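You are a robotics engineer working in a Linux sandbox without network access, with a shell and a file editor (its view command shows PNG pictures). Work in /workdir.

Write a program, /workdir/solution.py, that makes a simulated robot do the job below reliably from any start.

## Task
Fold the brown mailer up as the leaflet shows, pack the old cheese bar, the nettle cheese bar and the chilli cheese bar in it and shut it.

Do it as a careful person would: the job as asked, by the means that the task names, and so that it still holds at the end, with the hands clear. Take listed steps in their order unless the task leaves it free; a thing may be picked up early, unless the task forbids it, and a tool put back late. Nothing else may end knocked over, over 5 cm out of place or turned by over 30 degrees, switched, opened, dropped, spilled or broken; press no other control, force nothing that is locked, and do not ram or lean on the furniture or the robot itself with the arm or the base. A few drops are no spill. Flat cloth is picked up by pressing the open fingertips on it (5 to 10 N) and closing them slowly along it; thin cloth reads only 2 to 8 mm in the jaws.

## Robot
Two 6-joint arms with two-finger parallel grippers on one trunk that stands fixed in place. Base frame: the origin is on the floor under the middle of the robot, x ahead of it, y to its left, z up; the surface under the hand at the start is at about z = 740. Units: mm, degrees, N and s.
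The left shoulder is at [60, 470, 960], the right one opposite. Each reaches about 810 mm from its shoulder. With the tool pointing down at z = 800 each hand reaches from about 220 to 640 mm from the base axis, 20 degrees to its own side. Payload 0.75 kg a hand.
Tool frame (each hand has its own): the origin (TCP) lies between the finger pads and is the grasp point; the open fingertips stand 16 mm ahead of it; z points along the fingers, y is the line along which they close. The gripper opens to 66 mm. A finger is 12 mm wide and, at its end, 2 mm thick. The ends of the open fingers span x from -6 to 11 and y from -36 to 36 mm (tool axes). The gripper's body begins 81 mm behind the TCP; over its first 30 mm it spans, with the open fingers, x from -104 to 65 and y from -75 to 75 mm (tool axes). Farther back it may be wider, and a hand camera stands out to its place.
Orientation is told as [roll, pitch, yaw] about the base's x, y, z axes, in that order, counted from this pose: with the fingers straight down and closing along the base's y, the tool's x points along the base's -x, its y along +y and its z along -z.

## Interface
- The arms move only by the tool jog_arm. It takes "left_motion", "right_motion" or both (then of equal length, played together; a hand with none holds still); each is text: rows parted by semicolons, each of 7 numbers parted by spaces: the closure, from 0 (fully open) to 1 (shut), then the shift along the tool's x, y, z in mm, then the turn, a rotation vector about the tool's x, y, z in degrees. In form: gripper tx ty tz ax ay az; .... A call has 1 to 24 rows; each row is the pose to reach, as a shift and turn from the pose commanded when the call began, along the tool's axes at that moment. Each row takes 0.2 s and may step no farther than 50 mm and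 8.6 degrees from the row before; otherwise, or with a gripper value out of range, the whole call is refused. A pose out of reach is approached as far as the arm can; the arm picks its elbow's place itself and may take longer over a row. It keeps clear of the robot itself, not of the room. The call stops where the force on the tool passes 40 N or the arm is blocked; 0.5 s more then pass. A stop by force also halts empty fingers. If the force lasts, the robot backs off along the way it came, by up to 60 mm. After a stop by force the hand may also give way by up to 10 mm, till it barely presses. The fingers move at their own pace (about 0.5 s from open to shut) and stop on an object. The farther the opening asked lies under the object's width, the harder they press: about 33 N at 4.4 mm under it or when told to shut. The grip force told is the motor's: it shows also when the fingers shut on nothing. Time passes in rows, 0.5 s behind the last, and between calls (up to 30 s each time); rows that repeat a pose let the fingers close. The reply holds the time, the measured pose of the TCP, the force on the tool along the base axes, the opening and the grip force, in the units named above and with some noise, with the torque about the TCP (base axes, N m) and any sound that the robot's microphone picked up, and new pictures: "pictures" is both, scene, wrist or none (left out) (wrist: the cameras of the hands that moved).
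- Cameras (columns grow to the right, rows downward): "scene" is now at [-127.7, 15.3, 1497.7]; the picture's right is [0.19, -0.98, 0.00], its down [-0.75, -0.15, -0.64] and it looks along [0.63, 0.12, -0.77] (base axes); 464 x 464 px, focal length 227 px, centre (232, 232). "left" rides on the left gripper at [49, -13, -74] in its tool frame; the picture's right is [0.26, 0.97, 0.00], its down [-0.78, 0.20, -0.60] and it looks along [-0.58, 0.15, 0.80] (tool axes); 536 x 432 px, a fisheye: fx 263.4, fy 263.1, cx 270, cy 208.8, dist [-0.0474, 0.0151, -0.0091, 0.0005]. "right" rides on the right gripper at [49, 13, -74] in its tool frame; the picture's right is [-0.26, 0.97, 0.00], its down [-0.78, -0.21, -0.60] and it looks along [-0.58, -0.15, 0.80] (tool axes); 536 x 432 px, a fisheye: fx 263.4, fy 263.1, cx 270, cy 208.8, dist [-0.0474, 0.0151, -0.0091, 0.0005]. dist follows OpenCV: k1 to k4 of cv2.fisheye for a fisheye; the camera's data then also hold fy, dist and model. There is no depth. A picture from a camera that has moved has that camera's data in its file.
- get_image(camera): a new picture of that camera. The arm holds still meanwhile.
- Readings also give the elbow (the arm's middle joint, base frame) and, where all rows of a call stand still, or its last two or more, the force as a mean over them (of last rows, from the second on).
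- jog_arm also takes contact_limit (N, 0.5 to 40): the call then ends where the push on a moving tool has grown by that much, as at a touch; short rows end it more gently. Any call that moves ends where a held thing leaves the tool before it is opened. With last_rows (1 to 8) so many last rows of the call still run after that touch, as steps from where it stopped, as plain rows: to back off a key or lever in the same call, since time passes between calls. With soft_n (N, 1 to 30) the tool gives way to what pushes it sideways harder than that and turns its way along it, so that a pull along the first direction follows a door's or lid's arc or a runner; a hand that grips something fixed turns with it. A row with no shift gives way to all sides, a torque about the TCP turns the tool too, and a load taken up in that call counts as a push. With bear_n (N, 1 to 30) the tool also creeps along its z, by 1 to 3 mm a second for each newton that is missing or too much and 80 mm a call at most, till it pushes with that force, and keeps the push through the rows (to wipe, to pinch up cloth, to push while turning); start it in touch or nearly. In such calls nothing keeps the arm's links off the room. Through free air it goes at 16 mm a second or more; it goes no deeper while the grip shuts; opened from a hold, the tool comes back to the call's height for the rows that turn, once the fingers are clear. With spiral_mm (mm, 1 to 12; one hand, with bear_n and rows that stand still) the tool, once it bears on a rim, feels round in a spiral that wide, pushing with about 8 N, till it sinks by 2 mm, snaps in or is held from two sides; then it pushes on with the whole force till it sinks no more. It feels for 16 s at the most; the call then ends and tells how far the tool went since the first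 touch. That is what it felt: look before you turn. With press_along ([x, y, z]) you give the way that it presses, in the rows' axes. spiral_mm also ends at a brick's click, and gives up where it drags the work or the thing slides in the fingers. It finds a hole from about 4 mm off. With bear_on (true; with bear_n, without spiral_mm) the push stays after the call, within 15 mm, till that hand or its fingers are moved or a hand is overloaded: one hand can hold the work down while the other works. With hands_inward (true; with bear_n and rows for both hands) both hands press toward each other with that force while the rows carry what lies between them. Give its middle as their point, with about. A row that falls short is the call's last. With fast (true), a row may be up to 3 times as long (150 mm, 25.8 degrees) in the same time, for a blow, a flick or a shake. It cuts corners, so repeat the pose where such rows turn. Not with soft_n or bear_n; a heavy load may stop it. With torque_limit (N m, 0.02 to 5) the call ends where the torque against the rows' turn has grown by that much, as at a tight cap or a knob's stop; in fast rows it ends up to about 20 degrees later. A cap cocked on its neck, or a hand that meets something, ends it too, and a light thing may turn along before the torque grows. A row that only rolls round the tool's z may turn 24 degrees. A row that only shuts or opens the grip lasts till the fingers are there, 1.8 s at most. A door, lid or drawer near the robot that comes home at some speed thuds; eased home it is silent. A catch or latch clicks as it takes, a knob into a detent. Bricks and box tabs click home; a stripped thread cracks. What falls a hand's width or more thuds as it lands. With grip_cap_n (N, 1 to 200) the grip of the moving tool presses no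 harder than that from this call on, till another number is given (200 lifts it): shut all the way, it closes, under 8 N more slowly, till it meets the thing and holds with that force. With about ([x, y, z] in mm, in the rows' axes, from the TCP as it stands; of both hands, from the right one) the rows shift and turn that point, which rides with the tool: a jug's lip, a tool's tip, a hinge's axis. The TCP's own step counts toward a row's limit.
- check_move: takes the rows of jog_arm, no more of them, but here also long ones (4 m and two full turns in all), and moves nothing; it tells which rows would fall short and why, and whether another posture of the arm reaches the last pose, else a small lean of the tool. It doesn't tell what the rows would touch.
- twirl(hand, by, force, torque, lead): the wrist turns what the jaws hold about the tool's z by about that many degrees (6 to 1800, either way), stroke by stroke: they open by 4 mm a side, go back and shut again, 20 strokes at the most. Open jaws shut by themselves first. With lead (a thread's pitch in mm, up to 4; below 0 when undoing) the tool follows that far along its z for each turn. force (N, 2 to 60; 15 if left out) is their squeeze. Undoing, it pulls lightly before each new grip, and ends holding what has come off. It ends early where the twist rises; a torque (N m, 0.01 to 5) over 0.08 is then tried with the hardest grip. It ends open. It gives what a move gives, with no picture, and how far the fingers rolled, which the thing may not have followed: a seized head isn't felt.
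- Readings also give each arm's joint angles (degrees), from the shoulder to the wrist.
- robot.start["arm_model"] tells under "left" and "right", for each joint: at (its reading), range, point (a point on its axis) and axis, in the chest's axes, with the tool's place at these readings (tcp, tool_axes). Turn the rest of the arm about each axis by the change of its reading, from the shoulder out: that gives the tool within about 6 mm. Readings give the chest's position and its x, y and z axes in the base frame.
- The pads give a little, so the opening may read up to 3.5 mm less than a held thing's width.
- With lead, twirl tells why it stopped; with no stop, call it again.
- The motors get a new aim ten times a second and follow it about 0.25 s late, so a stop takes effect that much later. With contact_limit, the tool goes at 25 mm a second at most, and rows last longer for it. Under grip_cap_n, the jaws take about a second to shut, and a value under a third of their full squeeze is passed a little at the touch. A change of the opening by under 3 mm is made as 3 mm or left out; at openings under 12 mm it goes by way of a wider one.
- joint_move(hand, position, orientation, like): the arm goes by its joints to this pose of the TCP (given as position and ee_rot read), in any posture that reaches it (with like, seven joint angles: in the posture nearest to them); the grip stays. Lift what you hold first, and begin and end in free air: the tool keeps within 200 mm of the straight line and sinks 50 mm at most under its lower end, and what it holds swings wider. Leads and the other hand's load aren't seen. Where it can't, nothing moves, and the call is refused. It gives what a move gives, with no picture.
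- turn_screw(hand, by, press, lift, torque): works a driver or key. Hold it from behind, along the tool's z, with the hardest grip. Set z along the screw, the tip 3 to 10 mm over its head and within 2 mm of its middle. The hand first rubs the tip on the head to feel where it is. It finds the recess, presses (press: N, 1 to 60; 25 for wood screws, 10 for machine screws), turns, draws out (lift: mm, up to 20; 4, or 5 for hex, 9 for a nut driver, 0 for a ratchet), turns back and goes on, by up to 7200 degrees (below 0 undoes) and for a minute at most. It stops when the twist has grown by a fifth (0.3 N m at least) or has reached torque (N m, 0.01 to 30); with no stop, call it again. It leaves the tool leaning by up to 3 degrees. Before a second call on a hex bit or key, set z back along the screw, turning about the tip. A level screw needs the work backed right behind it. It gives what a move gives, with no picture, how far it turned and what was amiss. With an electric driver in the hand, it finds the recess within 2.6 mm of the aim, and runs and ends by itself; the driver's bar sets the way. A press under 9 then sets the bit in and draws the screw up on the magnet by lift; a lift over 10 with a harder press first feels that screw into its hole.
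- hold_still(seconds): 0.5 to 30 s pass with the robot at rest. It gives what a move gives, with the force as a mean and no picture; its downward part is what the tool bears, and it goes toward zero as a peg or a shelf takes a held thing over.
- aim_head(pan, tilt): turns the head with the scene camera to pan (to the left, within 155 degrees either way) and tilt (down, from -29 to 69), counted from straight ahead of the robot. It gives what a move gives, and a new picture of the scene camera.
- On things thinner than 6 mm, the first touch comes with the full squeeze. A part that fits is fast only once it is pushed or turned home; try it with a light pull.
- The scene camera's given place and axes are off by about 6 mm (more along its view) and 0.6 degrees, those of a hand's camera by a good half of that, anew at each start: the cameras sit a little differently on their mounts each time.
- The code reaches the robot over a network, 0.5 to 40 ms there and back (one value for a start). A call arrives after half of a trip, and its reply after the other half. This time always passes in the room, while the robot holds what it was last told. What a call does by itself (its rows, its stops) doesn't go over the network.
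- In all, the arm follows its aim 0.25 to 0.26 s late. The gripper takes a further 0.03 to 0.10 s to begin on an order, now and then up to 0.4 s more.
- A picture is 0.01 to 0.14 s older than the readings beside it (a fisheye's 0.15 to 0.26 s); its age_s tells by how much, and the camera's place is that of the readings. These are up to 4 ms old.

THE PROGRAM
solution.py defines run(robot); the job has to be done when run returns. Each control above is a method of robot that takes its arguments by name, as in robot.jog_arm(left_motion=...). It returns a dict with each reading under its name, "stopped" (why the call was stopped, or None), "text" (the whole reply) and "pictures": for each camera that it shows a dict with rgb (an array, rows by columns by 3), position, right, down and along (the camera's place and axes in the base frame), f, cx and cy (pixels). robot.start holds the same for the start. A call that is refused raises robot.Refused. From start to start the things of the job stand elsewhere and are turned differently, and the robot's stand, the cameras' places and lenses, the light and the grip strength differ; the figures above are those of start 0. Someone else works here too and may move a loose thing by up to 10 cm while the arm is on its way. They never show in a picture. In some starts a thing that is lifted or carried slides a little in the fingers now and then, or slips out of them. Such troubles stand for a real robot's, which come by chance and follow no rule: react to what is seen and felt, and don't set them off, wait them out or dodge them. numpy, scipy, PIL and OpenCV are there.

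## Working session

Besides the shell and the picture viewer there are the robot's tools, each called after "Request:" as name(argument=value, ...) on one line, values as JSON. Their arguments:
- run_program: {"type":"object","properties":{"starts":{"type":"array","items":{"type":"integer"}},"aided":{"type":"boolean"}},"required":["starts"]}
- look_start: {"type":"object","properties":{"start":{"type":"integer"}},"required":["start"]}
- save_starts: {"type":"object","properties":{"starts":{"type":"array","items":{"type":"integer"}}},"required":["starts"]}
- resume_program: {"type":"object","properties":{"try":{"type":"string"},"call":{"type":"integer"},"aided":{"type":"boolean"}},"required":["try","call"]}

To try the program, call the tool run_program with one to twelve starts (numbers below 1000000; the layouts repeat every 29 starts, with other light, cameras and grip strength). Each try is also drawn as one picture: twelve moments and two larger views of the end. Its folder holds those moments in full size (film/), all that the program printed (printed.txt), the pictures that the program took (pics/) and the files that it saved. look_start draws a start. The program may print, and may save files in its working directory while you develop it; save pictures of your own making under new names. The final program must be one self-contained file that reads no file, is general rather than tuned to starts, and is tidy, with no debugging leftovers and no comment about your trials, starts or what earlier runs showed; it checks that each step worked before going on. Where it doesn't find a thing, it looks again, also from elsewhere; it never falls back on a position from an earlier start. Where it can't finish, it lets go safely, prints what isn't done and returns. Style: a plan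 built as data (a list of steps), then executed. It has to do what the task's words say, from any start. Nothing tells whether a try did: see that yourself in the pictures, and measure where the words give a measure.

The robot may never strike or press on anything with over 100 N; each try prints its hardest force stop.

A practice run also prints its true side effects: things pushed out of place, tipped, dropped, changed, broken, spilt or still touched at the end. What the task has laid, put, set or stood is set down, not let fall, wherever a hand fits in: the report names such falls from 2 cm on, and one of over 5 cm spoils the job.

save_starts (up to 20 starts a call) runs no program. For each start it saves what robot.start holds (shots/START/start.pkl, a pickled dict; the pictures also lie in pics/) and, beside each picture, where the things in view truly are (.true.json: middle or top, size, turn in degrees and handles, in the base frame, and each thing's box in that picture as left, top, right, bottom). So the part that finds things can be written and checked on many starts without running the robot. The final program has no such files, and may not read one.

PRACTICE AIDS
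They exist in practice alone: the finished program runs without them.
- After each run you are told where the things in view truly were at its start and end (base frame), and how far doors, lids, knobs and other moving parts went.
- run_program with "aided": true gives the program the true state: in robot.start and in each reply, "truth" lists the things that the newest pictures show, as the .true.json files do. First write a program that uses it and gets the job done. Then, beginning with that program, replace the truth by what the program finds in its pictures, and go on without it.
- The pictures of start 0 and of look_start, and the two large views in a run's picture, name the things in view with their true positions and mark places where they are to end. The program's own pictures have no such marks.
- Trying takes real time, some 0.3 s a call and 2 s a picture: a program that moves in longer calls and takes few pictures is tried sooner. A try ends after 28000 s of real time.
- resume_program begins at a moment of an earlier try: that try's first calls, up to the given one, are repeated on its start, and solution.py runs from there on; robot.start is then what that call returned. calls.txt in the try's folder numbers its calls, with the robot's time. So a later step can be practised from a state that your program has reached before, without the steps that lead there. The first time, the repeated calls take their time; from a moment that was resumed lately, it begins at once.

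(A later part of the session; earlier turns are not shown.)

```bash
cd /workdir && cat src/d_vision.py; cat vt.py; cat dry2.py
```

```text
# ---------------------------------------------------------------- pictures

CARD_TINT = 0.15        # how much redder than blue the card is, beside the table's grey


def camera_pose(picture):
    return vec(*picture['position']), Rotation.from_matrix(np.column_stack([picture[k] for k in ('right', 'down', 'along')])).as_matrix()


def sample(image, pixels, order=1):
    return map_coordinates(image, [pixels[..., 1], pixels[..., 0]], order=order, cval=0)


class View:
    """A picture with its colours balanced on the table, and the place of its camera."""

    def __init__(self, picture, pose=None, mount=None):
        self.position, self.axes = pose or camera_pose(picture)
        self.focal, self.centre = vec(picture['f'], picture.get('fy', picture['f'])), vec(picture['cx'], picture['cy'])
        self.warp = np.array([*picture['dist'][::-1], 1]) if 'dist' in picture else None
        rgb = cv2.GaussianBlur(picture['rgb'].astype(np.float32), (0, 0), 0.7)
        pixels = np.dstack(np.meshgrid(np.arange(rgb.shape[1]), np.arange(rgb.shape[0])))
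        clear = np.zeros(rgb.shape[:2], np.uint8)
        clear[3:-3, 3:-3] = 1
        if mount is not None:
            clear[np.linalg.norm(pixels - self.centre, axis=2) > 258] = 0
            for shape in FINGER_SHAPES:
                cv2.fillPoly(clear, [self.project(shape, mount).round().astype(np.int32)], 0)
            clear = cv2.erode(clear, np.ones((9, 9)))
        else:
            clear[self.on_level(pixels, BASE_TOP)[..., 0] < BASE_EDGE + 8] = 0
        ground = self.on_level(pixels[::4, ::4], TABLE)
        colours = rgb[::4, ::4][(np.abs(ground[..., :2] - (480, 0)) < (220, 520)).all(2) & (clear[::4, ::4] > 0)]
        if len(colours) < 200:
            raise Trouble('a camera does not see the table')
        colours = colours[colours.sum(1) > 0.5 * np.percentile(colours.sum(1), 95)]
        warmth = (colours[:, 0] - colours[:, 2]) / colours.sum(1)
        self.rgb = rgb / np.median(colours[np.abs(warmth - np.percentile(warmth, 8)) < 0.03], 0)
        red, green, blue = np.moveaxis(self.rgb, 2, 0)
        self.light, self.warm = self.rgb.mean(2), red - blue
        self.tint = self.warm / (3 * self.light + 0.01)
        hue = (green - blue) / np.maximum(self.warm, 0.01)
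        self.clear = (clear > 0).astype(np.float32)
        self.card = ((self.tint > CARD_TINT / 2) & (self.tint < 2.2 * CARD_TINT) & (np.abs(hue - 0.57) < 0.28) & (self.light > 0.25)) * self.clear
        self.vote = np.where(self.card > 0, 1, -1.0 * (self.light > 0.5) * (self.tint < CARD_TINT / 2) * self.clear).astype(np.float32)

    def project(self, points, pose=None):
        position, axes = pose or (self.position, self.axes)
        local = (points - position) @ axes
        if self.warp is None:
            return self.centre + self.focal * local[..., :2] / np.maximum(local[..., 2:], 1)
        off = np.hypot(local[..., :1], local[..., 1:2]) + 1e-9
        angle = np.minimum(np.arctan2(off, local[..., 2:]), 1.6)
        return self.centre + self.focal * local[..., :2] * angle * np.polyval(self.warp, angle ** 2) / off

    def rays(self, pixels, axes=None):
        flat = (pixels - self.centre) / self.focal
        off = np.linalg.norm(flat, axis=-1, keepdims=True) + 1e-9
        angle = np.arctan(off) if self.warp is None else off
        for _ in range(0 if self.warp is None else 6):
            angle = np.minimum(off / np.polyval(self.warp, angle ** 2), 1.6)
        return np.concatenate([np.sin(angle) * flat / off, np.cos(angle)], -1) @ (self.axes if axes is None else axes).T

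    def from_above(self, image, place, length, width, step, z=0):
        """A part of an image as it would look from straight above, with rows along the x of a frame on the table."""
        x, y = np.meshgrid(np.arange(-length / 2, length / 2, step), np.arange(-width / 2, width / 2, step), indexing='ij')
        points = placed(np.dstack([x, y, np.full(x.shape, z)]), place)
        return points, cv2.remap(image, self.project(points).astype(np.float32), None, cv2.INTER_LINEAR)

    def on_level(self, pixels, z):
        """Where the rays of some pixels meet a level plane."""
        rays = self.rays(pixels)
        return self.position + rays * (z - self.position[2]) / np.minimum(rays[..., 2:], -1e-3)


def finger_shapes():
    """Outlines, in tool axes, that together cover the open fingers."""
    corners = np.array([(10, 0, 16), (-1, 0, 16), (19, 25, -34), (19, 3, -34), (-18, 25, -34), (-18, 3, -34), (33, 28, -48), (33, 4, -48),
                        (-27, 28, -56), (-27, 5, -56), (22, 28, -72), (22, 4, -72), (-24, 4, -75), (-24, 28, -75)]) + (0, OPEN / 2, 0)
    return [np.concatenate([np.linspace(p, q, 6) for p, q in ((a, b), (b, tip), (tip, a))]) * (1, side, 1)
            for side in (1, -1) for a, b in itertools.combinations(corners, 2) for tip in corners[:2]]


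FINGER_SHAPES = finger_shapes()


def find_mount(view, light, mount):
    """Where a camera really sits on its hand, from the outline of the open fingertips."""
    points, along = [], []
    for side in (1, -1):
        outer, inner = vec(9.67, side * 33.17, 16.06), vec(-0.74, side * 33.17, 16.06)
        for start, way, low, high, count, sign in ((outer, vec(0.18, side * 0.5, -1), 2.5, 22, 10, 1), (inner, vec(1, 0, 0), 2.6, 7.8, 5, 1),
                                                   (inner, vec(-0.34, side * 0.09, -1), 4, 35, 10, -1)):
            points += [start + way * step for step in np.linspace(low, high, count)]
            along += [way * side * sign] * count
    points, along = np.array(points), np.array(along)

    def pose(change):
        return mount[0] + change[:3], mount[1] @ rot(*change[3:])

    change = np.zeros(6)
    for width in (14, 6, 3, 2):
        pixels = view.project(points, pose(change))
        normals = (view.project(points + along / 10, pose(change)) - pixels)[:, ::-1] * (1, -1)
        normals /= np.linalg.norm(normals, axis=1, keepdims=True)
        line = pixels[:, None] + normals[:, None] * np.arange(-width, width + 0.1, 0.25)[:, None]
        profile = sample(light, line)
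        profile *= np.sign(np.mean(profile[:, -1] - profile[:, 0]))
        step = np.gradient(profile, axis=1).argmax(1)
        found = line[np.arange(len(line)), step]
        good = (profile[:, -1] - profile[:, 0] > 0.2) & (step > 0) & (step < line.shape[1] - 1)
        change = least_squares(lambda c: np.append(((view.project(points, pose(c)) - found) * normals).sum(1)[good],
                                                   0.4 * c / (3, 3, 3, 0.3, 0.3, 0.3)), change, loss='soft_l1', f_scale=0.3).x
    return pose(change)


# ---------------------------------------------------------------- finding the mailer

def rim(outline, step, margin=0.0):
    """Points along an outline and the outward normal at each."""
    sense = np.sign(cv2.contourArea(outline.astype(np.float32), oriented=True))
    points, normals = [], []
    for a, b in zip(outline, np.roll(outline, -1, 0)):
        count = max(1, round(np.linalg.norm(b - a) / step))
        points += [a + (b - a) * (k + margin) / count for k in range(count)]
        normals += [sense * unit(b - a)[::-1] * (1, -1)] * count
    return np.array(points), np.array(normals)


def blank_map():
    """Which panel each square millimetre of the flat blank belongs to."""
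    labels = np.full((600, 600), -1, np.int16)
    for index, panel in enumerate(PANELS.values()):
        cv2.fillPoly(labels, [((panel.outline[:, ::-1] + 300) * 8).round().astype(np.int32)], index, shift=3)
    return labels


NAMES = list(PANELS)
BLANK_MAP = blank_map()
RIMS = [rim(panel.outline, 3.5, 0.5) for panel in PANELS.values()]
EDGE_PANEL = np.concatenate([np.full(len(points), index) for index, (points, _) in enumerate(RIMS)])
EDGE_POINT = lifted(np.concatenate([points for points, _ in RIMS]), CARD / 2)
EDGE_NORMAL = lifted(np.concatenate([normals for _, normals in RIMS]), 0)
SHAPES = [lifted(rim(panel.outline, 35)[0], CARD / 2) for panel in PANELS.values()]


class Fit:
    """The mailer's place and creases, and small changes of the cameras' poses, made to agree with some views."""

    def __init__(self, views, place, angles, place_doubt, angle_doubts, camera_doubt):
        self.views = views
        self.prior = np.concatenate([place, [angles.get(name, 0) for name in NAMES], np.zeros(6 * len(views))])
        self.doubt = np.concatenate([np.multiply(place_doubt, (1, 1, 0.4)), [angle_doubts.get(name, 0) for name in NAMES],
                                     np.tile(np.repeat(camera_doubt, 3), len(views))])
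        self.values, self.free = self.prior.copy(), np.flatnonzero(self.doubt)
        self.lowest = np.concatenate([[-np.inf] * 3, [-25 if 'ear' in name[0] else -5 for name in NAMES], [-np.inf] * 6 * len(views)])
        self.match, self.seen, self.information = 0, 0, None

    @property
    def place(self):
        return self.values[:3].copy()

    @property
    def angles(self):
        return dict(zip(NAMES, self.values[3:]))

    def poses(self, values):
        """The turns and shifts of the panels and the poses of the cameras, all in the mailer's frame."""
        panels = folded(dict(zip(NAMES, values[3:])))
        frame, origin = rot(0, 0, values[2]), vec(*values[:2], TABLE)
        cameras = [(frame.T @ (view.position + change[:3] - origin), frame.T @ rot(*change[3:]) @ view.axes)
                   for view, change in zip(self.views, values[3 + len(NAMES):].reshape(-1, 6))]
        return np.array([panels[name][0] for name in NAMES]), np.array([panels[name][1] for name in NAMES]), cameras

    def overlap(self, values):
        """How much card, less how much of other things, the views show where the mailer is taken to be."""
        turns, shifts, cameras = self.poses(values)
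        shapes = [shape @ turn.T + shift for shape, turn, shift in zip(SHAPES, turns, shifts)]
        total, ends = 0, np.cumsum([len(shape) for shape in shapes])[:-1]
        for view, camera in zip(self.views, cameras):
            mask = np.zeros(view.vote.shape, np.uint8)
            for pixels in np.split((view.project(np.concatenate(shapes), camera) * 8).astype(np.int32), ends):
                cv2.fillPoly(mask, [pixels], 1, shift=3)
            total += cv2.mean(view.vote, mask)[0] * cv2.countNonZero(mask)
        return total

    def search(self, scales=(0.6, 0.3, 0.15, 0.07), least=1.0):
        """Climb to the best overlap, in what is doubted by more than the least."""
        def score(values):
            return self.overlap(values) - 10 * np.sum(((values - self.prior)[self.free] / self.doubt[self.free]) ** 2)

        best = score(self.values)
        for scale in scales:
            for _ in range(10):
                before = best
                for index, sign in itertools.product(np.flatnonzero(self.doubt > least), (1, -1)):
                    trial = self.values.copy()
                    trial[index] += sign * scale * self.doubt[index]
                    rating = score(trial) if trial[index] >= self.lowest[index] else -np.inf
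                    if rating > best:
                        best, self.values = rating, trial
                if best == before:
                    break
        return best

    @staticmethod
    def depth(turns, shifts, origin, rays):
        """How far each ray goes till it meets the mailer."""
        starts = np.einsum('pi,pij->pj', origin - shifts, turns)[:, None]
        ways = rays @ turns
        length = (CARD / 2 - starts[..., 2]) / (ways[..., 2] + 1e-9)
        cells = np.clip(starts[..., :2] + length[..., None] * ways[..., :2] + 300.5, 0, 599).astype(int)
        hit = (BLANK_MAP[cells[..., 0], cells[..., 1]] == np.arange(len(NAMES))[:, None]) & (length > 0)
        return np.where(hit, length, np.inf).min(0)

    def edges(self, view, turns, shifts, camera, chosen=slice(None)):
        """The edge points in sight: their panels, places in the blank, pixels, outward normals, and the depth behind them."""
        panel, point, normal = EDGE_PANEL[chosen], EDGE_POINT[chosen], EDGE_NORMAL[chosen]
        centre = np.einsum('nij,nj->ni', turns[panel], point) + shifts[panel]
        face, out = turns[panel][:, :, 2], np.einsum('nij,nj->ni', turns[panel], normal)
        sight = centre - camera[0]
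        across = np.cross(sight, np.cross(face, out))
        across *= np.sign((across * out).sum(1, keepdims=True)) / np.linalg.norm(across, axis=1, keepdims=True)
        rise = np.sign((across * face).sum(1, keepdims=True)) * CARD / 2
        pixels = view.project(centre + rise * face, camera)
        along = view.project(centre + rise * face + np.cross(face, out) / 10, camera) - pixels
        normals = along[:, ::-1] * (1, -1) / (np.linalg.norm(along, axis=1, keepdims=True) + 1e-9)
        normals *= np.sign(((view.project(centre + rise * face + across / 10, camera) - pixels) * normals).sum(1, keepdims=True))
        behind = np.min([self.depth(turns, shifts, camera[0], view.rays(pixels + step * normals, camera[1])) for step in (1.5, 4)], 0)
        behind -= np.linalg.norm(sight, axis=1)
        keep = (behind > 6) & (sample(view.clear, pixels, 0) > 0)
        return panel[keep], (point + rise * (0, 0, 1))[keep], pixels[keep], normals[keep], behind[keep]

    def refine(self, widths=(8, 4, 2.5, 2)):
        """Bring the mailer's outline onto the edges between card and other things."""
        for width in widths:
            turns, shifts, cameras = self.poses(self.values)
            matches, self.seen = [], 0
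            for view, camera in zip(self.views, cameras):
                panel, point, pixels, normals, behind = self.edges(view, turns, shifts, camera)
                line = pixels[:, None] + normals[:, None] * np.arange(-width, width + 0.1, 0.25)[:, None]
                slope = -4 * np.gradient(sample(view.warm, line), axis=1) * sample(view.clear, line, 0)
                step = slope.argmax(1)
                found = line[np.arange(len(line)), step]
                outer = np.isinf(behind) & (sample(view.light, pixels + 4 * normals) > 0.45) & (sample(view.light, pixels - 4 * normals) > 0.25)
                good = outer & (slope.max(1) > 0.035) & (step > 0) & (step < line.shape[1] - 1)
                good &= (sample(view.card, found - 3 * normals, 0) > 0) & (sample(view.tint, found + 3 * normals) < CARD_TINT / 2)
                matches.append((panel[good], point[good], found[good], normals[good]))
                self.seen += outer.sum()

            def misses(free):
                values = self.values.copy()
                values[self.free] = free
                turns, shifts, cameras = self.poses(values)
                apart = [((view.project(np.einsum('nij,nj->ni', turns[panel], point) + shifts[panel], camera) - found) * normals).sum(1)
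                         for view, camera, (panel, point, found, normals) in zip(self.views, cameras, matches)]
                soft = max(0.6, width / 4)
                apart = np.concatenate(apart)
                return np.append(np.sign(apart) * soft * np.sqrt(np.log1p((apart / soft) ** 2)) / 1.5,
                                 (free - self.prior[self.free]) / self.doubt[self.free])

            result = least_squares(misses, self.values[self.free], x_scale=self.doubt[self.free], max_nfev=12)
            self.values[self.free], self.information = result.x, result.jac.T @ result.jac
            self.match = np.sum(np.abs(result.fun[:-len(self.free)]) < 0.55) / max(self.seen, 1)
        return self

    def scan(self, name, low, high):
        """Turn a flap through a range of angles, and leave it where its edges show best."""
        index, ratings = NAMES.index(name), []
        angles = np.arange(low, high, 1.5)
        for angle in angles:
            self.values[3 + index] = angle
            turns, shifts, cameras = self.poses(self.values)
            rating = 0
            for view, camera in zip(self.views, cameras):
                pixels, normals = self.edges(view, turns, shifts, camera, EDGE_PANEL == index)[2:4]
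                line = pixels[:, None] + normals[:, None] * np.arange(-2, 2.1)[:, None]
                shade = np.abs(np.diff(np.log(sample(view.light, line) + 0.1))) + 2 * np.abs(np.diff(sample(view.tint, line)))
                inside = sample(view.card, pixels - 4 * normals, 0)
                rating += np.sum(np.minimum(shade @ (0.5, 1, 1, 0.5) / 0.2, 1) * inside - 0.4)
            ratings.append(rating)
        self.values[3 + index] = angles[np.argmax(ratings)]
        return angles, ratings


def find_mailer(view, angles):
    """Search the whole table for the mailer, bent as it is taken to be."""
    pixels = np.argwhere(view.card > 0)[:, ::-1]
    ground = view.on_level(pixels, TABLE)
    mask = np.zeros(view.card.shape, np.uint8)
    mask[tuple(pixels[(np.abs(ground[:, :2] - (400, 0)) < (300, 500)).all(1)].T[::-1])] = 1
    count, _, stats, middles = cv2.connectedComponentsWithStats(cv2.morphologyEx(mask, cv2.MORPH_CLOSE, np.ones((5, 5))))
    if count < 2:
        raise Trouble('the mailer is not in sight')
    body = Scene(vec(0, 0, 0), angles).mailer_points().mean(0)
    middle = view.on_level(middles[1 + stats[1:, cv2.CC_STAT_AREA].argmax()], body[2])
    fits = [Fit([view], vec(*(middle - rot(0, 0, yaw) @ body)[:2], yaw), angles, 50, {}, (0, 0)) for yaw in range(-180, 180, 30)]
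    return max(fits, key=lambda fit: fit.search((0.4, 0.2, 0.1, 0.04))).place


# ---------------------------------------------------------------- finding the other things

BAR_COLOURS = {'old': ((0.3, 0.3, 0.28), (1.5, 1.2, 0.55)),       # sleeve and cheese, against the table's grey
               'nettle': ((0.55, 0.88, 0.45), (1.4, 1.4, 1.05)),
               'chilli': ((1.25, 0.42, 0.36), (1.5, 1.3, 0.8))}
CONTRASTS = np.array([(0.25, 0.25, 0.25), (1.5, -1.5, 0), (0, 1.2, -1.2)], np.float32).T


def bar_pattern(name, step, label):
    """How a bar looks from above, with its label shifted to one side, or hidden."""
    x, y = np.meshgrid(np.arange(-54, 54.1), np.arange(-33, 33.1), indexing='ij')
    image = np.full((*x.shape, 3), 0.9, np.float32)
    image[(np.abs(x) <= BAR[0] / 2) & (np.abs(y) <= BAR[1] / 2)] = BAR_COLOURS[name][1]
    image[(np.abs(x) <= 32) & (np.abs(y) <= BAR[1] / 2)] = BAR_COLOURS[name][0]
    if label is not None:
        image[(np.abs(x) <= 25) & (np.abs(y - label) <= 15)] = 1.25
    return cv2.GaussianBlur(image, (0, 0), step)[::step, ::step] @ CONTRASTS


def match_bar(view, name, middle, size, step, yaws, z):
    """The best match for a bar in a square around a point: how good it is, and the bar's place."""
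    patterns, best = [bar_pattern(name, step, label) for label in (-4, 4, None)], (0, None)
    image = np.where(view.clear[..., None] > 0, view.rgb, 0.9).astype(np.float32) @ CONTRASTS
    for yaw in yaws:
        points, patch = view.from_above(image, (*middle[:2], yaw), size + 108, size + 66, step, z)
        ripple = np.random.default_rng(0).normal(0, 0.05, patch.shape).astype(np.float32)     # keeps plain areas from matching
        match = np.max([cv2.matchTemplate(patch + ripple, pattern, cv2.TM_CCOEFF_NORMED) for pattern in patterns], 0)
        row, column = np.unravel_index(match.argmax(), match.shape)
        best = max(best, (match[row, column], vec(*points[row + 54 // step, column + 33 // step, :2], yaw)), key=lambda rated: rated[0])
    return best


def find_bar(view, name, middle, size, base=0):
    """Look for a bar coarsely and then finely.  It lies as high as the base over the table."""
    z = base + BAR[2] - 2
    place = match_bar(view, name, middle, size, 3, range(0, 180, 15), z)[1]
    if place is None:
        return 0, None
    return match_bar(view, name, place, 16, 2, place[2] + np.arange(-10, 10.1, 2), z)


def find_leaflet(view):
    """Points on an upright wall over the leaflet's foot."""
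    points, light = view.from_above(view.light, (760, 0, 0), 420, 1100, 3)
    white = (light > min(1.2, (1 + np.percentile(light, 96)) / 2)) & (view.from_above(view.card, (760, 0, 0), 420, 1100, 3)[1] < 0.3)
    _, labels, stats, _ = cv2.connectedComponentsWithStats(cv2.dilate(white.astype(np.uint8), np.ones((3, 3))))
    if len(stats) < 2 or stats[1:, cv2.CC_STAT_AREA].max() < 1500:
        return np.zeros((0, 3))
    hull = cv2.convexHull(points[labels == 1 + stats[1:, cv2.CC_STAT_AREA].argmax()][:, :2].astype(np.float32))[:, 0]
    front = rim(hull, 10)
    foot = front[0][(front[1][:, 0] < -0.8) & (front[0][:, 0] < hull[:, 0].min() + 90)]
    return np.concatenate([lifted(foot + (z / 8, 0), TABLE + z) for z in range(0, 281, 14)])


"""vision test helpers"""
import pickle, json, time, sys
exec(''.join(open('/workdir/src/'+f).read() for f in ('a_geom.py','b_motion.py','c_model.py','d_vision.py')))
import os
for _f in ('d_world.py',):
    if os.path.exists('/workdir/src/'+_f): exec(open('/workdir/src/'+_f).read())
LOGGING=False; exec(open('/workdir/src/dev.py').read())
np.set_printoptions(precision=2,suppress=True,linewidth=200)
def overlay(fit,scale=1):
    out=[]; turns,shifts,cams=fit.poses(fit.values)
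    for v,c in zip(fit.views,cams):
        im=np.clip(v.rgb[:,:,::-1]*150,0,255).astype(np.uint8); im[v.clear==0]//=2; im=cv2.resize(im,None,fx=scale,fy=scale,interpolation=cv2.INTER_CUBIC)
        p,pt,px,n,b=fit.edges(v,turns,shifts,c)
        for u,bb in zip(px,b): cv2.circle(im,tuple((((u+.5)*scale-.5)*8).astype(int)),5,(0,0,255) if np.isinf(bb) else (255,0,0),-1,cv2.LINE_AA,3)
        if v.warp is not None: im=im[::-1,::-1]
        c_=np.zeros((int(464*scale),int(536*scale),3),np.uint8); c_[:im.shape[0],:im.shape[1]]=im; out.append(c_)
    return out
def sheet(ims,cols,path='/workdir/tmp/a.png',scale=1):
    ims=list(ims)
    while len(ims)%cols: ims.append(ims[0]*0)
    im=np.vstack([np.hstack(ims[i:i+cols]) for i in range(0,len(ims),cols)]); cv2.imwrite(path,cv2.resize(im,None,fx=scale,fy=scale,interpolation=cv2.INTER_AREA))
def shot(s):
    r=pickle.load(open(f'/workdir/shots/{s}/start.pkl','rb')); T={}
    for cam in ('scene','left','right'):
        t=json.load(open(f'/workdir/shots/{s}/pics/000_{cam}.true.json')); T.update({x['name']:x for x in (t['things'] if isinstance(t,dict) else t)})
    return r,T
def kept(run,tag=''):
    import glob
    return [pickle.load(open(f,'rb')) for f in sorted(glob.glob(f'/workdir/runs/{run}*/keep*{tag}*.pkl'))]
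def hands_of(k=None):
    r=shot(0)[0]; H=[Hand(n,r) for n in ('left','right')]
    if k:
        for h in H: h.errors,h.mount=k['cal'][h.name]
    return H

def views_of(k): return [hand_view(h,p) for h,p in zip(hands_of(k)*2,k['data'][0])]
def scene_of(k): return Scene(k['place'],dict(k['angles']),dict(k['before']))
"""dry run of the whole plan on saved layouts, vision replaced by truth: python3 dry2.py [starts]"""
import sys, pickle, json, time, numpy as np, io, contextlib
G={'DRY':1}; exec(open('solution.py').read(),G); globals().update({k:v for k,v in G.items() if not k.startswith('__')})
def shot(s):
    r=pickle.load(open(f'/workdir/shots/{s}/start.pkl','rb')); T={}
    for cam in ('scene','left','right'):
        t=json.load(open(f'/workdir/shots/{s}/pics/000_{cam}.true.json')); T.update({x['name']:x for x in (t['things'] if isinstance(t,dict) else t)})
    return r,T
LOW=[]
class Fake:
    class Refused(Exception): pass
    def __init__(s,start):
        s.start,s.T=shot(start); s.t=0; s.start['fake']=True; s.q={n:np.array(s.start[n+'_joint angles']) for n in ('left','right')}; s.rig=None; s.worst={}; s.step=''; s.calls=0; s.log=[]
    def reply(s):
        s.calls+=1; r={'stopped':None,'time_s':s.t,'pictures':{},'fake':True,'heard':'click'}
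        for n,sd_ in (('left',1),('right',-1)):
            p,R=chain(sd_,s.q[n])[:2]; r.update({n+'_position':p.tolist(),n+'_ee_rot':Rotation.from_matrix(R@DOWN).as_euler('xyz',degrees=True).tolist(),n+'_joint angles':s.q[n].tolist(),n+'_opening':s.rig.hands[sd_].aim.gap,n+'_wrist_force':[0,0,0],n+'_finger_force':0})
        return r
    def note(s,k,v,lim):
        if v<lim: s.worst[s.step,k]=min(s.worst.get((s.step,k),99),v)
    def check(s,h,tcp,tool,gap,jump):
        sc=s.rig.scene; o=s.rig.hands[-h.side].aim; far=np.array([[0,0,0.]])
        t=clearance(tcp,tool,gap,far)
        for k,P,lim in [('leaf',sc.leaflet,10),('base',BASE_POINTS,6)]+[(n,placed(BAR_POINTS,b),3) for n,b in sc.bars.items() if np.linalg.norm(tcp[:2]-b[:2])>25]+([('box',sc.mailer_points(),5),('hand',outline_points(o.tcp,o.tool),15)] if jump else []):
            c=clearance(tcp,tool,gap,P,h.loaded and jump)
            if c<t: s.note(k+'J'*jump,c,lim)
        s.note('table',t,4); LOW.append((s.step,sc.place,s.rig.lead,tcp,tool,gap))
    def joint_move(s,hand,position,orientation,like):
        h=s.rig.hands[1 if hand=='left' else -1]; q0=s.q[hand]; q1=np.array(like)
        for t in np.linspace(0,1,5)[1:]: s.check(h,*h.true_pose(q0+(q1-q0)*t),h.aim.gap,True)
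        s.t+=.8+np.abs(q1-q0).max()/60; s.q[hand]=q1; return s.reply()
    def jog_arm(s,**k):
        for n in ('left','right'):
            if n+'_motion' in k:
                rows=np.array([[float(x) for x in r.split()] for r in k[n+'_motion'].split(';')]); d=np.diff(np.vstack([np.zeros(7),rows]),axis=0)
                st=[np.linalg.norm(rotvec(rot(*a[4:]).T@rot(*b[4:]))) for a,b in zip(np.vstack([np.zeros(7),rows]),rows)]
                s.note('STEP',50-np.linalg.norm(d[:,1:4],axis=1).max(),0); s.note('TURN',8.6-max(st),0)
                s.q[n]=s.rig.hands[1 if n=='left' else -1].q
        s.t+=len(rows)*.2+.5; return s.reply()
    def hold_still(s,seconds): s.t+=seconds; return s.reply()
_init=Rig.__init__; _follow=Hand.follow
def init(self,robot,scene): _init(self,robot,scene); robot.rig=self
def follow(h,aim):
    r=_follow(h,aim); fake.n=getattr(fake,'n',0)+1
    if fake.n%3==0: fake.check(h,aim.tcp,aim.tool,aim.gap,False); fake.note('reach',603-Rig.stretch(h,aim),0); fake.note('limit',room(h.q),2)
    return r
Rig.__init__=init; Hand.follow=follow
def survey_(rig):
    for side in (1,-1): park(rig,side)
    sc=rig.scene
    if sc.place is None:
        T=fake.T; m=T['brown mailer']; sc.place=vec(*m['centre'][:2],m['yaw']+90); sc.bars={n:vec(*T[n+' cheese bar']['centre'][:2],T[n+' cheese bar']['yaw']) for n in BAR_COLOURS}
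        sc.leaflet=find_leaflet(View(fake.start['pictures']['scene'])); sc.table=np.array([(x,y,740.) for x in range(250,700,6) for y in range(-450,490,6)])
def look_(rig):
    side=rig.side; side_views(rig); rig.scene.before={}; rig.use(rig.scene.place,side); return [None]
def learn(rig): rig.learnt=True
def mark_(rig,step): fake.step=step.name[:22]; fake.log.append('%s@%.0f'%(step.name[:12],fake.t))
G.update(survey=survey_,find_things=survey_,look=look_,learn_arms=learn,snapshots=lambda rig,*h:[None]*len(h),hand_view=lambda h,p:None,find_bar=lambda v,n,mid,size,base=0:(1,vec(*mid)),say=lambda *a,**k:None,foot=lambda *a:None,mark=mark_)
for st in map(int,sys.argv[1:] or range(29)):
    fake=Fake(st); t=time.time(); out=io.StringIO()
    with contextlib.redirect_stdout(out): G['run'](fake)
    L=[l.strip() for l in out.getvalue().split('\n') if l and not l.startswith('    in box') and 'None' not in l]
    print(st,'lead',fake.rig.lead,'t%.0f c%d cpu%.0f'%(fake.t,fake.calls,time.time()-t),' | '.join(L)[:400],'\n     ',' '.join('%s/%s:%.0f'%(a[:14],b,v) for (a,b),v in fake.worst.items()),flush=True)
pickle.dump(LOW,open('tmp/low.pkl','wb'))
```

```bash
cd /workdir; ls runs | tail -8; tail -32 runs/073_start0/log.txt; ls runs/073_start0 runs/073_start0/film; tail -25 runs/073_start0/calls.txt | cut -c1-150
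```

```text
070_start20
071_start19
072_start0
072_start11
072_start19
073_start0
073_start11
073_start19
   in box chilli 0.76 [392.6   1.5 169. ] [-0.7  2.5  0. ]
== 961 bend the lid's left wing and its tuck lead 1
977 clamp 59,66,195 e2,-1,3 F-2,2,2 op2 M387,0 y-11 z741 t0
985 bent 34,66,166 e-5,-4,-3 F-5,1,-0 op2 M389,0 y-12 z743 t1 l=4 t=109
989 off 17,116,195 e-0,0,-0 F6,-3,-5 op36 M388,0 y-11 z741 t0 t=61
1001 clamp 59,114,117 e3,-1,3 F-5,2,3 op2
1005 bent 35,95,116 e1,-1,4 F-2,4,4 op2 Lw=82
1008 off 8,144,140 e1,-0,2 F7,-4,-5 op36 Lw=40
1018 over 40,61,115 e1,-0,1 F-7,4,2 op20 Lw=154 l=-0
1030 off 21,174,145 e-1,0,-1 F9,-1,-5 op51 Lw=91
1051 LOOK 391,0,-11 d0.6,1.2,0.8 m0.93/1253 t=58(61) Lbe=83(90) Lw=86(91)
== 1051 bend the lid's right wing and its tuck lead 1
1071 clamp 59,114,118 e2,-2,2 F-5,4,4 op2 M389,-2 y-11 z741 t0
1075 bent 35,95,116 e3,2,2 F1,7,2 op2 Rw=82 l=3
1078 off 8,144,140 e0,-1,1 F4,-6,-5 op36 Rw=40
1088 over 40,61,115 e1,0,3 F-5,8,3 op21 Rw=155 l=0
1100 off 21,174,145 e-1,-0,0 F5,-4,-5 op49 Rw=92
1121 LOOK 392,-1,-11 d0.3,0.9,0.0 m0.94/1315 Lw=84(91) Rw=85(92)
== 1121 shut the lid lead 1
1135 over 39,20,145 e-0,-2,1 F-4,2,5 op20 l=2 t=149
1140 l 23,20,159 e1,-0,1 F5,-2,-1 op29 M386,3 y-10 z741 t0 b=91 t=120
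1144 l -10,20,139 e-1,-2,4 F-6,5,3 op32 M384,4 y-10 z741 t0 l=19
1149 l -32,20,111 e-2,-0,-2 F8,-6,-1 op38 M382,6 y-10 z741 t0 l=40 t=130
1152 l -42,20,86 e-1,-0,-1 F-2,1,8 op44 l=56
1153 l -45,20,68 e0,-1,-0 F-2,1,8 op54 l=64
1154 l -10,20,82 e1,3,-1 F6,-5,0 op66 M368,11 y-7 z741 t0 t=112
1156 l -20,20,63 e6,2,5 F1,1,12 op66 l=81 t=108
1157 l -20,20,62 e5,2,6 F1,1,21 op66
1165 pressed -20,20,62 e5,3,5 F2,2,24 op66 l=83 t=104
1169 off -20,170,147 e-1,1,-0 F7,-4,-4 op66 l=69 t=103
1176 LOOK 369,12,-7 d-0.0,1.8,0.0 m0.95/1409 l=69 t=104
not done: shut the lid
runs/073_start0:
calls.txt
film
film.png
keep01_scene.pkl
keep02_cal.pkl
keep03_scene.pkl
keep04_scene.pkl
keep05_look.pkl
keep06_bar.pkl
keep07_look.pkl
keep08_scene.pkl
keep09_look.pkl
keep10_bar.pkl
keep11_look.pkl
keep12_look.pkl
keep13_look.pkl
keep14_look.pkl
keep15_look.pkl
keep16_look.pkl
keep17_look.pkl
keep18_look.pkl
keep19_look.pkl
keep20_look.pkl
keep21_look.pkl
keep22_look.pkl
keep23_look.pkl
keep24_scene.pkl
keep25_bar.pkl
keep26_look.pkl
keep27_scene.pkl
keep28_bar.pkl
keep29_look.pkl
keep30_scene.pkl
keep31_bar.pkl
keep32_look.pkl
keep33_look.pkl
keep34_look.pkl
keep35_look.pkl
log.txt
pics
printed.txt
solution.py
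state01.pkl
state02.pkl
state03.pkl
state04.pkl
state05.pkl
state06.pkl
state07.pkl
state08.pkl
state09.pkl
state10.pkl
state11.pkl
state12.pkl
state13.pkl
state14.pkl
state15.pkl
state16.pkl

runs/073_start0/film:
00_0s.png
01_43s.png
02_84s.png
03_128s.png
04_193s.png
05_302s.png
06_465s.png
07_576s.png
08_712s.png
09_852s.png
10_966s.png
11_1181s.png
750 1144.2 s jog_arm
751 1146.5 s jog_arm
752 1147.4 s jog_arm
753 1148.3 s jog_arm
754 1149.3 s jog_arm
755 1150.6 s jog_arm
756 1151.5 s jog_arm
757 1153.1 s jog_arm
758 1154.4 s jog_arm
759 1155.8 s jog_arm
760 1156.7 s jog_arm
761 1165.2 s hold_still
762 1168.7 s jog_arm
763 1170.1 s joint_move
764 1171.4 s joint_move
765 1172.5 s hold_still
766 1172.5 s get_image
767 1172.5 s get_image
768 1173.8 s joint_move
769 1175.2 s joint_move
770 1176.3 s hold_still
771 1176.3 s get_image
772 1176.3 s get_image
773 1179.2 s joint_move
774 1180.6 s joint_move
```

```bash
cd /workdir && ls runs | grep -E "^06[3-9]"; tail -22 runs/066*/printed.txt; grep -n "front wall\|raise the front" runs/073_start*/log.txt | head; sed -n 1,75p runs/073_start11/log.txt | cut -c1-170
```

```text
063_start19
064_start19
065_start19
066_start19
067_start7
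068_start7
069_start12
712 over 42,20,145 e-1,-3,1 F-2,-1,4 op22 Lfe=90 Li=92 Lo=90 Lt=87 Lw=93 M382,22 y-2 z741 t0 Rt=86 Rw=91 b=89 f=89 t=148
716 l 26,20,159 e1,-0,1 F4,-2,-2 op30 M382,25 y-1 z741 t0 l=2 t=119
[ 1.6 -3.   1.8]
721 l -7,20,141 e-1,-2,6 F3,-1,7 op31 b=91 l=21 t=113
[ 1.4 -3.2 -9.4]
726 l -30,20,113 e-2,-0,-2 F3,-6,0 op36 M380,26 y-1 z741 t0 l=43 t=123
[ 1.6 -0.4 -3.3]
729 l -41,20,88 e1,0,-0 F3,-3,5 op44 M382,26 y-2 z741 t0 l=56
[ 0.1  0.5 -4.2]
733 l -44,20,70 e-1,-0,-3 F-5,3,2 op53 M386,26 y-2 z741 t0 l=71 t=115
[ 3.1 -1.3 -3.8]
734 l -9,20,83 e2,4,-2 F6,-6,-2 op66 M373,30 y1 z742 t0 t=103
735 l -18,20,65 e5,4,-1 F4,-1,6 op66 l=87 t=92
736 l -18,20,64 e3,5,-4 F6,-3,17 op66 Rfe=90 l=91 t=89
744 pressed -18,20,64 e3,5,-4 F5,-3,17 op66
748 off -18,170,149 e1,-1,2 F6,-4,-2 op66 Ri=93 Ro=90
758 later -18,170,149 e-1,0,2 F3,-2,-3 op66
M372,30 y1 z741 t0 Lfe=90 Li=92 Lo=90 Lt=87 Lw=93 Rfe=90 Ri=93 Ro=90 Rt=86 Rw=91 f=89 l=91
runs/073_start0/log.txt:42:== 329 raise the front wall lead 1
runs/073_start11/log.txt:26:== 230 raise the front wall lead -1
runs/073_start19/log.txt:36:== 297 raise the front wall lead 1
== 0 find the things and learn where the hands are lead 1
    old 0.67 [571.  216.2 156. ]
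    nettle 0.62 [525.7 344.4 135. ]
    chilli 0.60 [ 512.2 -345.1   43. ]
found [327.7 -22.4  16. ] leaflet [ 616. -298.  740.] [ 729.  104. 1020.]
calibrated 1.0 [8, 8]
head 0.9916666666666667 [ 1.6 -3.2  5.1] [-0.4 -0.4 -0.4]
== 82 lay the blank out lead 1
    old 0.68 [587.6 204.6 156. ]
    nettle 0.62 [540.5 333.8 135. ]
    chilli 0.60 [ 527.  -364.2   43. ]
100 LOOK 346,-37,15 d0.0,0.0,0.0 m0.94/1259 
115 slid 401,67,73 e0,2,-2 F6,-7,-3 op66 M295,-68 y-3 z742 t0
124 LOOK 298,-74,-4 d-1.0,0.9,-0.1 m0.95/1250 
== 124 raise the back wall lead -1
134 pinch 87,96,2 e-0,1,-0 F-4,4,21 op57
143 lifted 87,96,2 e-0,0,0 F-6,6,24 op55 Rbe=38
156 LOOK 298,-74,-4 d-0.9,0.8,-0.0 m0.96/1259 Rbe=20(18)
174 hold -20,0,5 e-1,1,-0 F-1,0,10 op36 Rbe=18
178 clamped 87,119,19 e0,-2,1 F4,-1,4 op2 M295,-66 y-3 z741 t0 Rbe=48 b=2
182 up 68,126,28 e1,1,-3 F7,-2,-7 op2 Rbe=-3 b=73
187 moved 68,126,28 e-2,3,-3 F-7,3,3 op2 M371,-5 y2 z742 t0
203 dwell 40,124,24 e-1,4,-2 F4,-3,2 op2 M366,-5 y3 z744 t1 Rbe=-18 b=143
209 off 55,212,118 e-1,1,1 F6,-1,-4 op30 M365,-5 y5 z741 t0 Rbe=4
230 LOOK 368,-12,5 d-0.3,-0.2,0.5 m0.88/1166 b=83? Rbe=2
== 230 raise the front wall lead -1
241 pinch -56,35,3 e-2,2,0 F-4,6,28 op60 b=83
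249 lifted -56,35,3 e-1,2,0 F-8,9,28 op59 f=32
260 LOOK 368,-12,5 d-0.5,-0.3,0.5 m0.89/1137 f=11?
275 hold 28,-36,2 e-0,1,-0 F-3,-5,28 op0 f=13
280 over -19,35,30 e-3,-1,4 F-11,8,12 op46 Lfe=-11 Rfe=-11 f=141
295 off -85,175,139 e-2,-1,1 F5,-5,-3 op61
309 LOOK 369,-12,5 d0.2,-0.2,0.8 m0.87/1177 f=87? Lfe=-11 Rfe=-11
== 309 fold the left ears in lead -1
322 hold -8,-42,3 e-0,2,-0 F-2,-2,27 op0 f=86
330 over 34,67,30 e3,-1,4 F-3,5,4 op0 Lbe=144 b=71
342 off 23,198,107 e1,0,-0 F5,-4,-4 op0 Lbe=86
351 over -33,72,31 e-8,1,-2 F-8,13,6 op0 Lfe=23 Lo=-3 Lt=3 M383,-16 y-4 z743 t1 Ro=2 f=103
362 off -25,196,106 e-0,0,-0 F4,-4,-4 op0 Lfe=10 Lt=1 M383,-16 y-4 z741 t0 f=86
379 LOOK 386,-22,-5 d-0.0,0.3,0.2 m0.82/1136 Lfe=8 Lbe=84?
== 379 fold the left ears in lead -1
393 hold -8,-42,3 e3,2,-0 F4,5,23 op0
400 over -33,72,31 e-5,-2,1 F-5,5,2 op0 Lfe=168 Lo=0 M395,-26 y-12 z741 t0 f=70
412 off -25,196,106 e-0,1,1 F6,-3,-3 op0 Lfe=100
429 LOOK 397,-31,-13 d-0.5,0.6,0.7 m0.87/1214 Lfe=97(100)
== 429 fold the right ears in lead -1
443 hold -8,-42,1 e0,1,-0 F3,2,31 op0
451 over 40,67,35 e3,0,3 F-4,6,3 op0 Rbe=144 b=70
462 off 29,198,113 e0,-1,1 F4,-3,-5 op0 Rbe=86
472 over -42,72,37 e-4,-1,1 F-3,6,2 op0 M395,-24 y-12 z741 t0 Rfe=151 f=73
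483 off -34,196,114 e-0,-2,1 F4,-5,-3 op0 Rfe=90
500 LOOK 398,-30,-13 d-0.4,0.2,0.0 m0.89/1236 Rfe=88 Rbe=84(86)
== 500 stand the walls upright lead -1
516 hold -8,-42,1 e-0,0,0 F-6,-5,27 op0
521 front -90,140,85 e1,-1,2 F3,-5,-4 op0 f=86
528 back 85,190,110 e0,-0,1 F6,-3,-5 op0 Rw=2 b=84
545 LOOK 398,-30,-13 d-0.5,0.3,0.1 m0.87/1240 f=87? b=83? Li=4(-0) Rbe=82(86)
== 545 roll the right side wall in lead -1
558 pinch -8,166,3 e-1,2,0 F-3,5,26 op59 Ro=-0
567 lifted -8,166,3 e-1,4,1 F-5,8,32 op55 Ri=34
581 LOOK 400,-29,-13 d-1.2,0.3,0.2 m0.86/1250 Li=4(-0) Rbe=81(86) Ri=17(14)
597 hold -8,-42,1 e1,1,0 F-1,-2,25 op0 M397,-22 y-12 z741 t0 Ri=14
608 bent -25,83,53 e1,0,-0 F-4,6,12 op35 Rbe=92 Ri=42 Ro=90 Rt=85
608 far -8,-42,1 e1,1,0 F-1,-1,26 op0
   shut (90.3,70.0,110.0) foot 96.9,2.9 op8.3 ff26 F [ 2.  4. -3.]
   light (90.0,81.2,99.2) foot 97.0,1.6 op9.4 ff3 F [-5. -5. 11.]
   open (89.6,81.2,98.0) foot 95.7,1.7 op30.6 ff0 F [ 0.  1. -5.]
632 ridge -24,97,62 e1,-0,-0 F4,-6,31 op0 M400,-21 y-12 z742 t0 Rbe=90 Ri=92 Rt=87 b=88 f=88 click, click
   pressed (89.5,87.0,92.3) foot 95.8,1.0 op0.0 ff21 F [-0. -0. -5.]
651 LOOK 402,-30,-12 d-0.6,-0.6,0.6 m0.85/1294 Li=4(-0) Rfe=83(90) Rbe=82(90) Ro=90 Rt=93(87) Ri=93
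== 651 roll the left side wall in lead -1
667 pinch -8,166,-1 e-2,2,-0 F-9,7,28 op60 click, click
675 lifted -8,166,-1 e-2,1,1 F-9,8,29 op59 Li=33
690 LOOK 403,-29,-12 d-0.2,0.6,0.5 m0.88/1185 Lo=-4(-0) Li=18(13) Rbe=82(90)
704 hold -8,-42,3 e1,1,-0 F3,6,21 op0 Li=13 M399,-23 y-12 z741 t0
```

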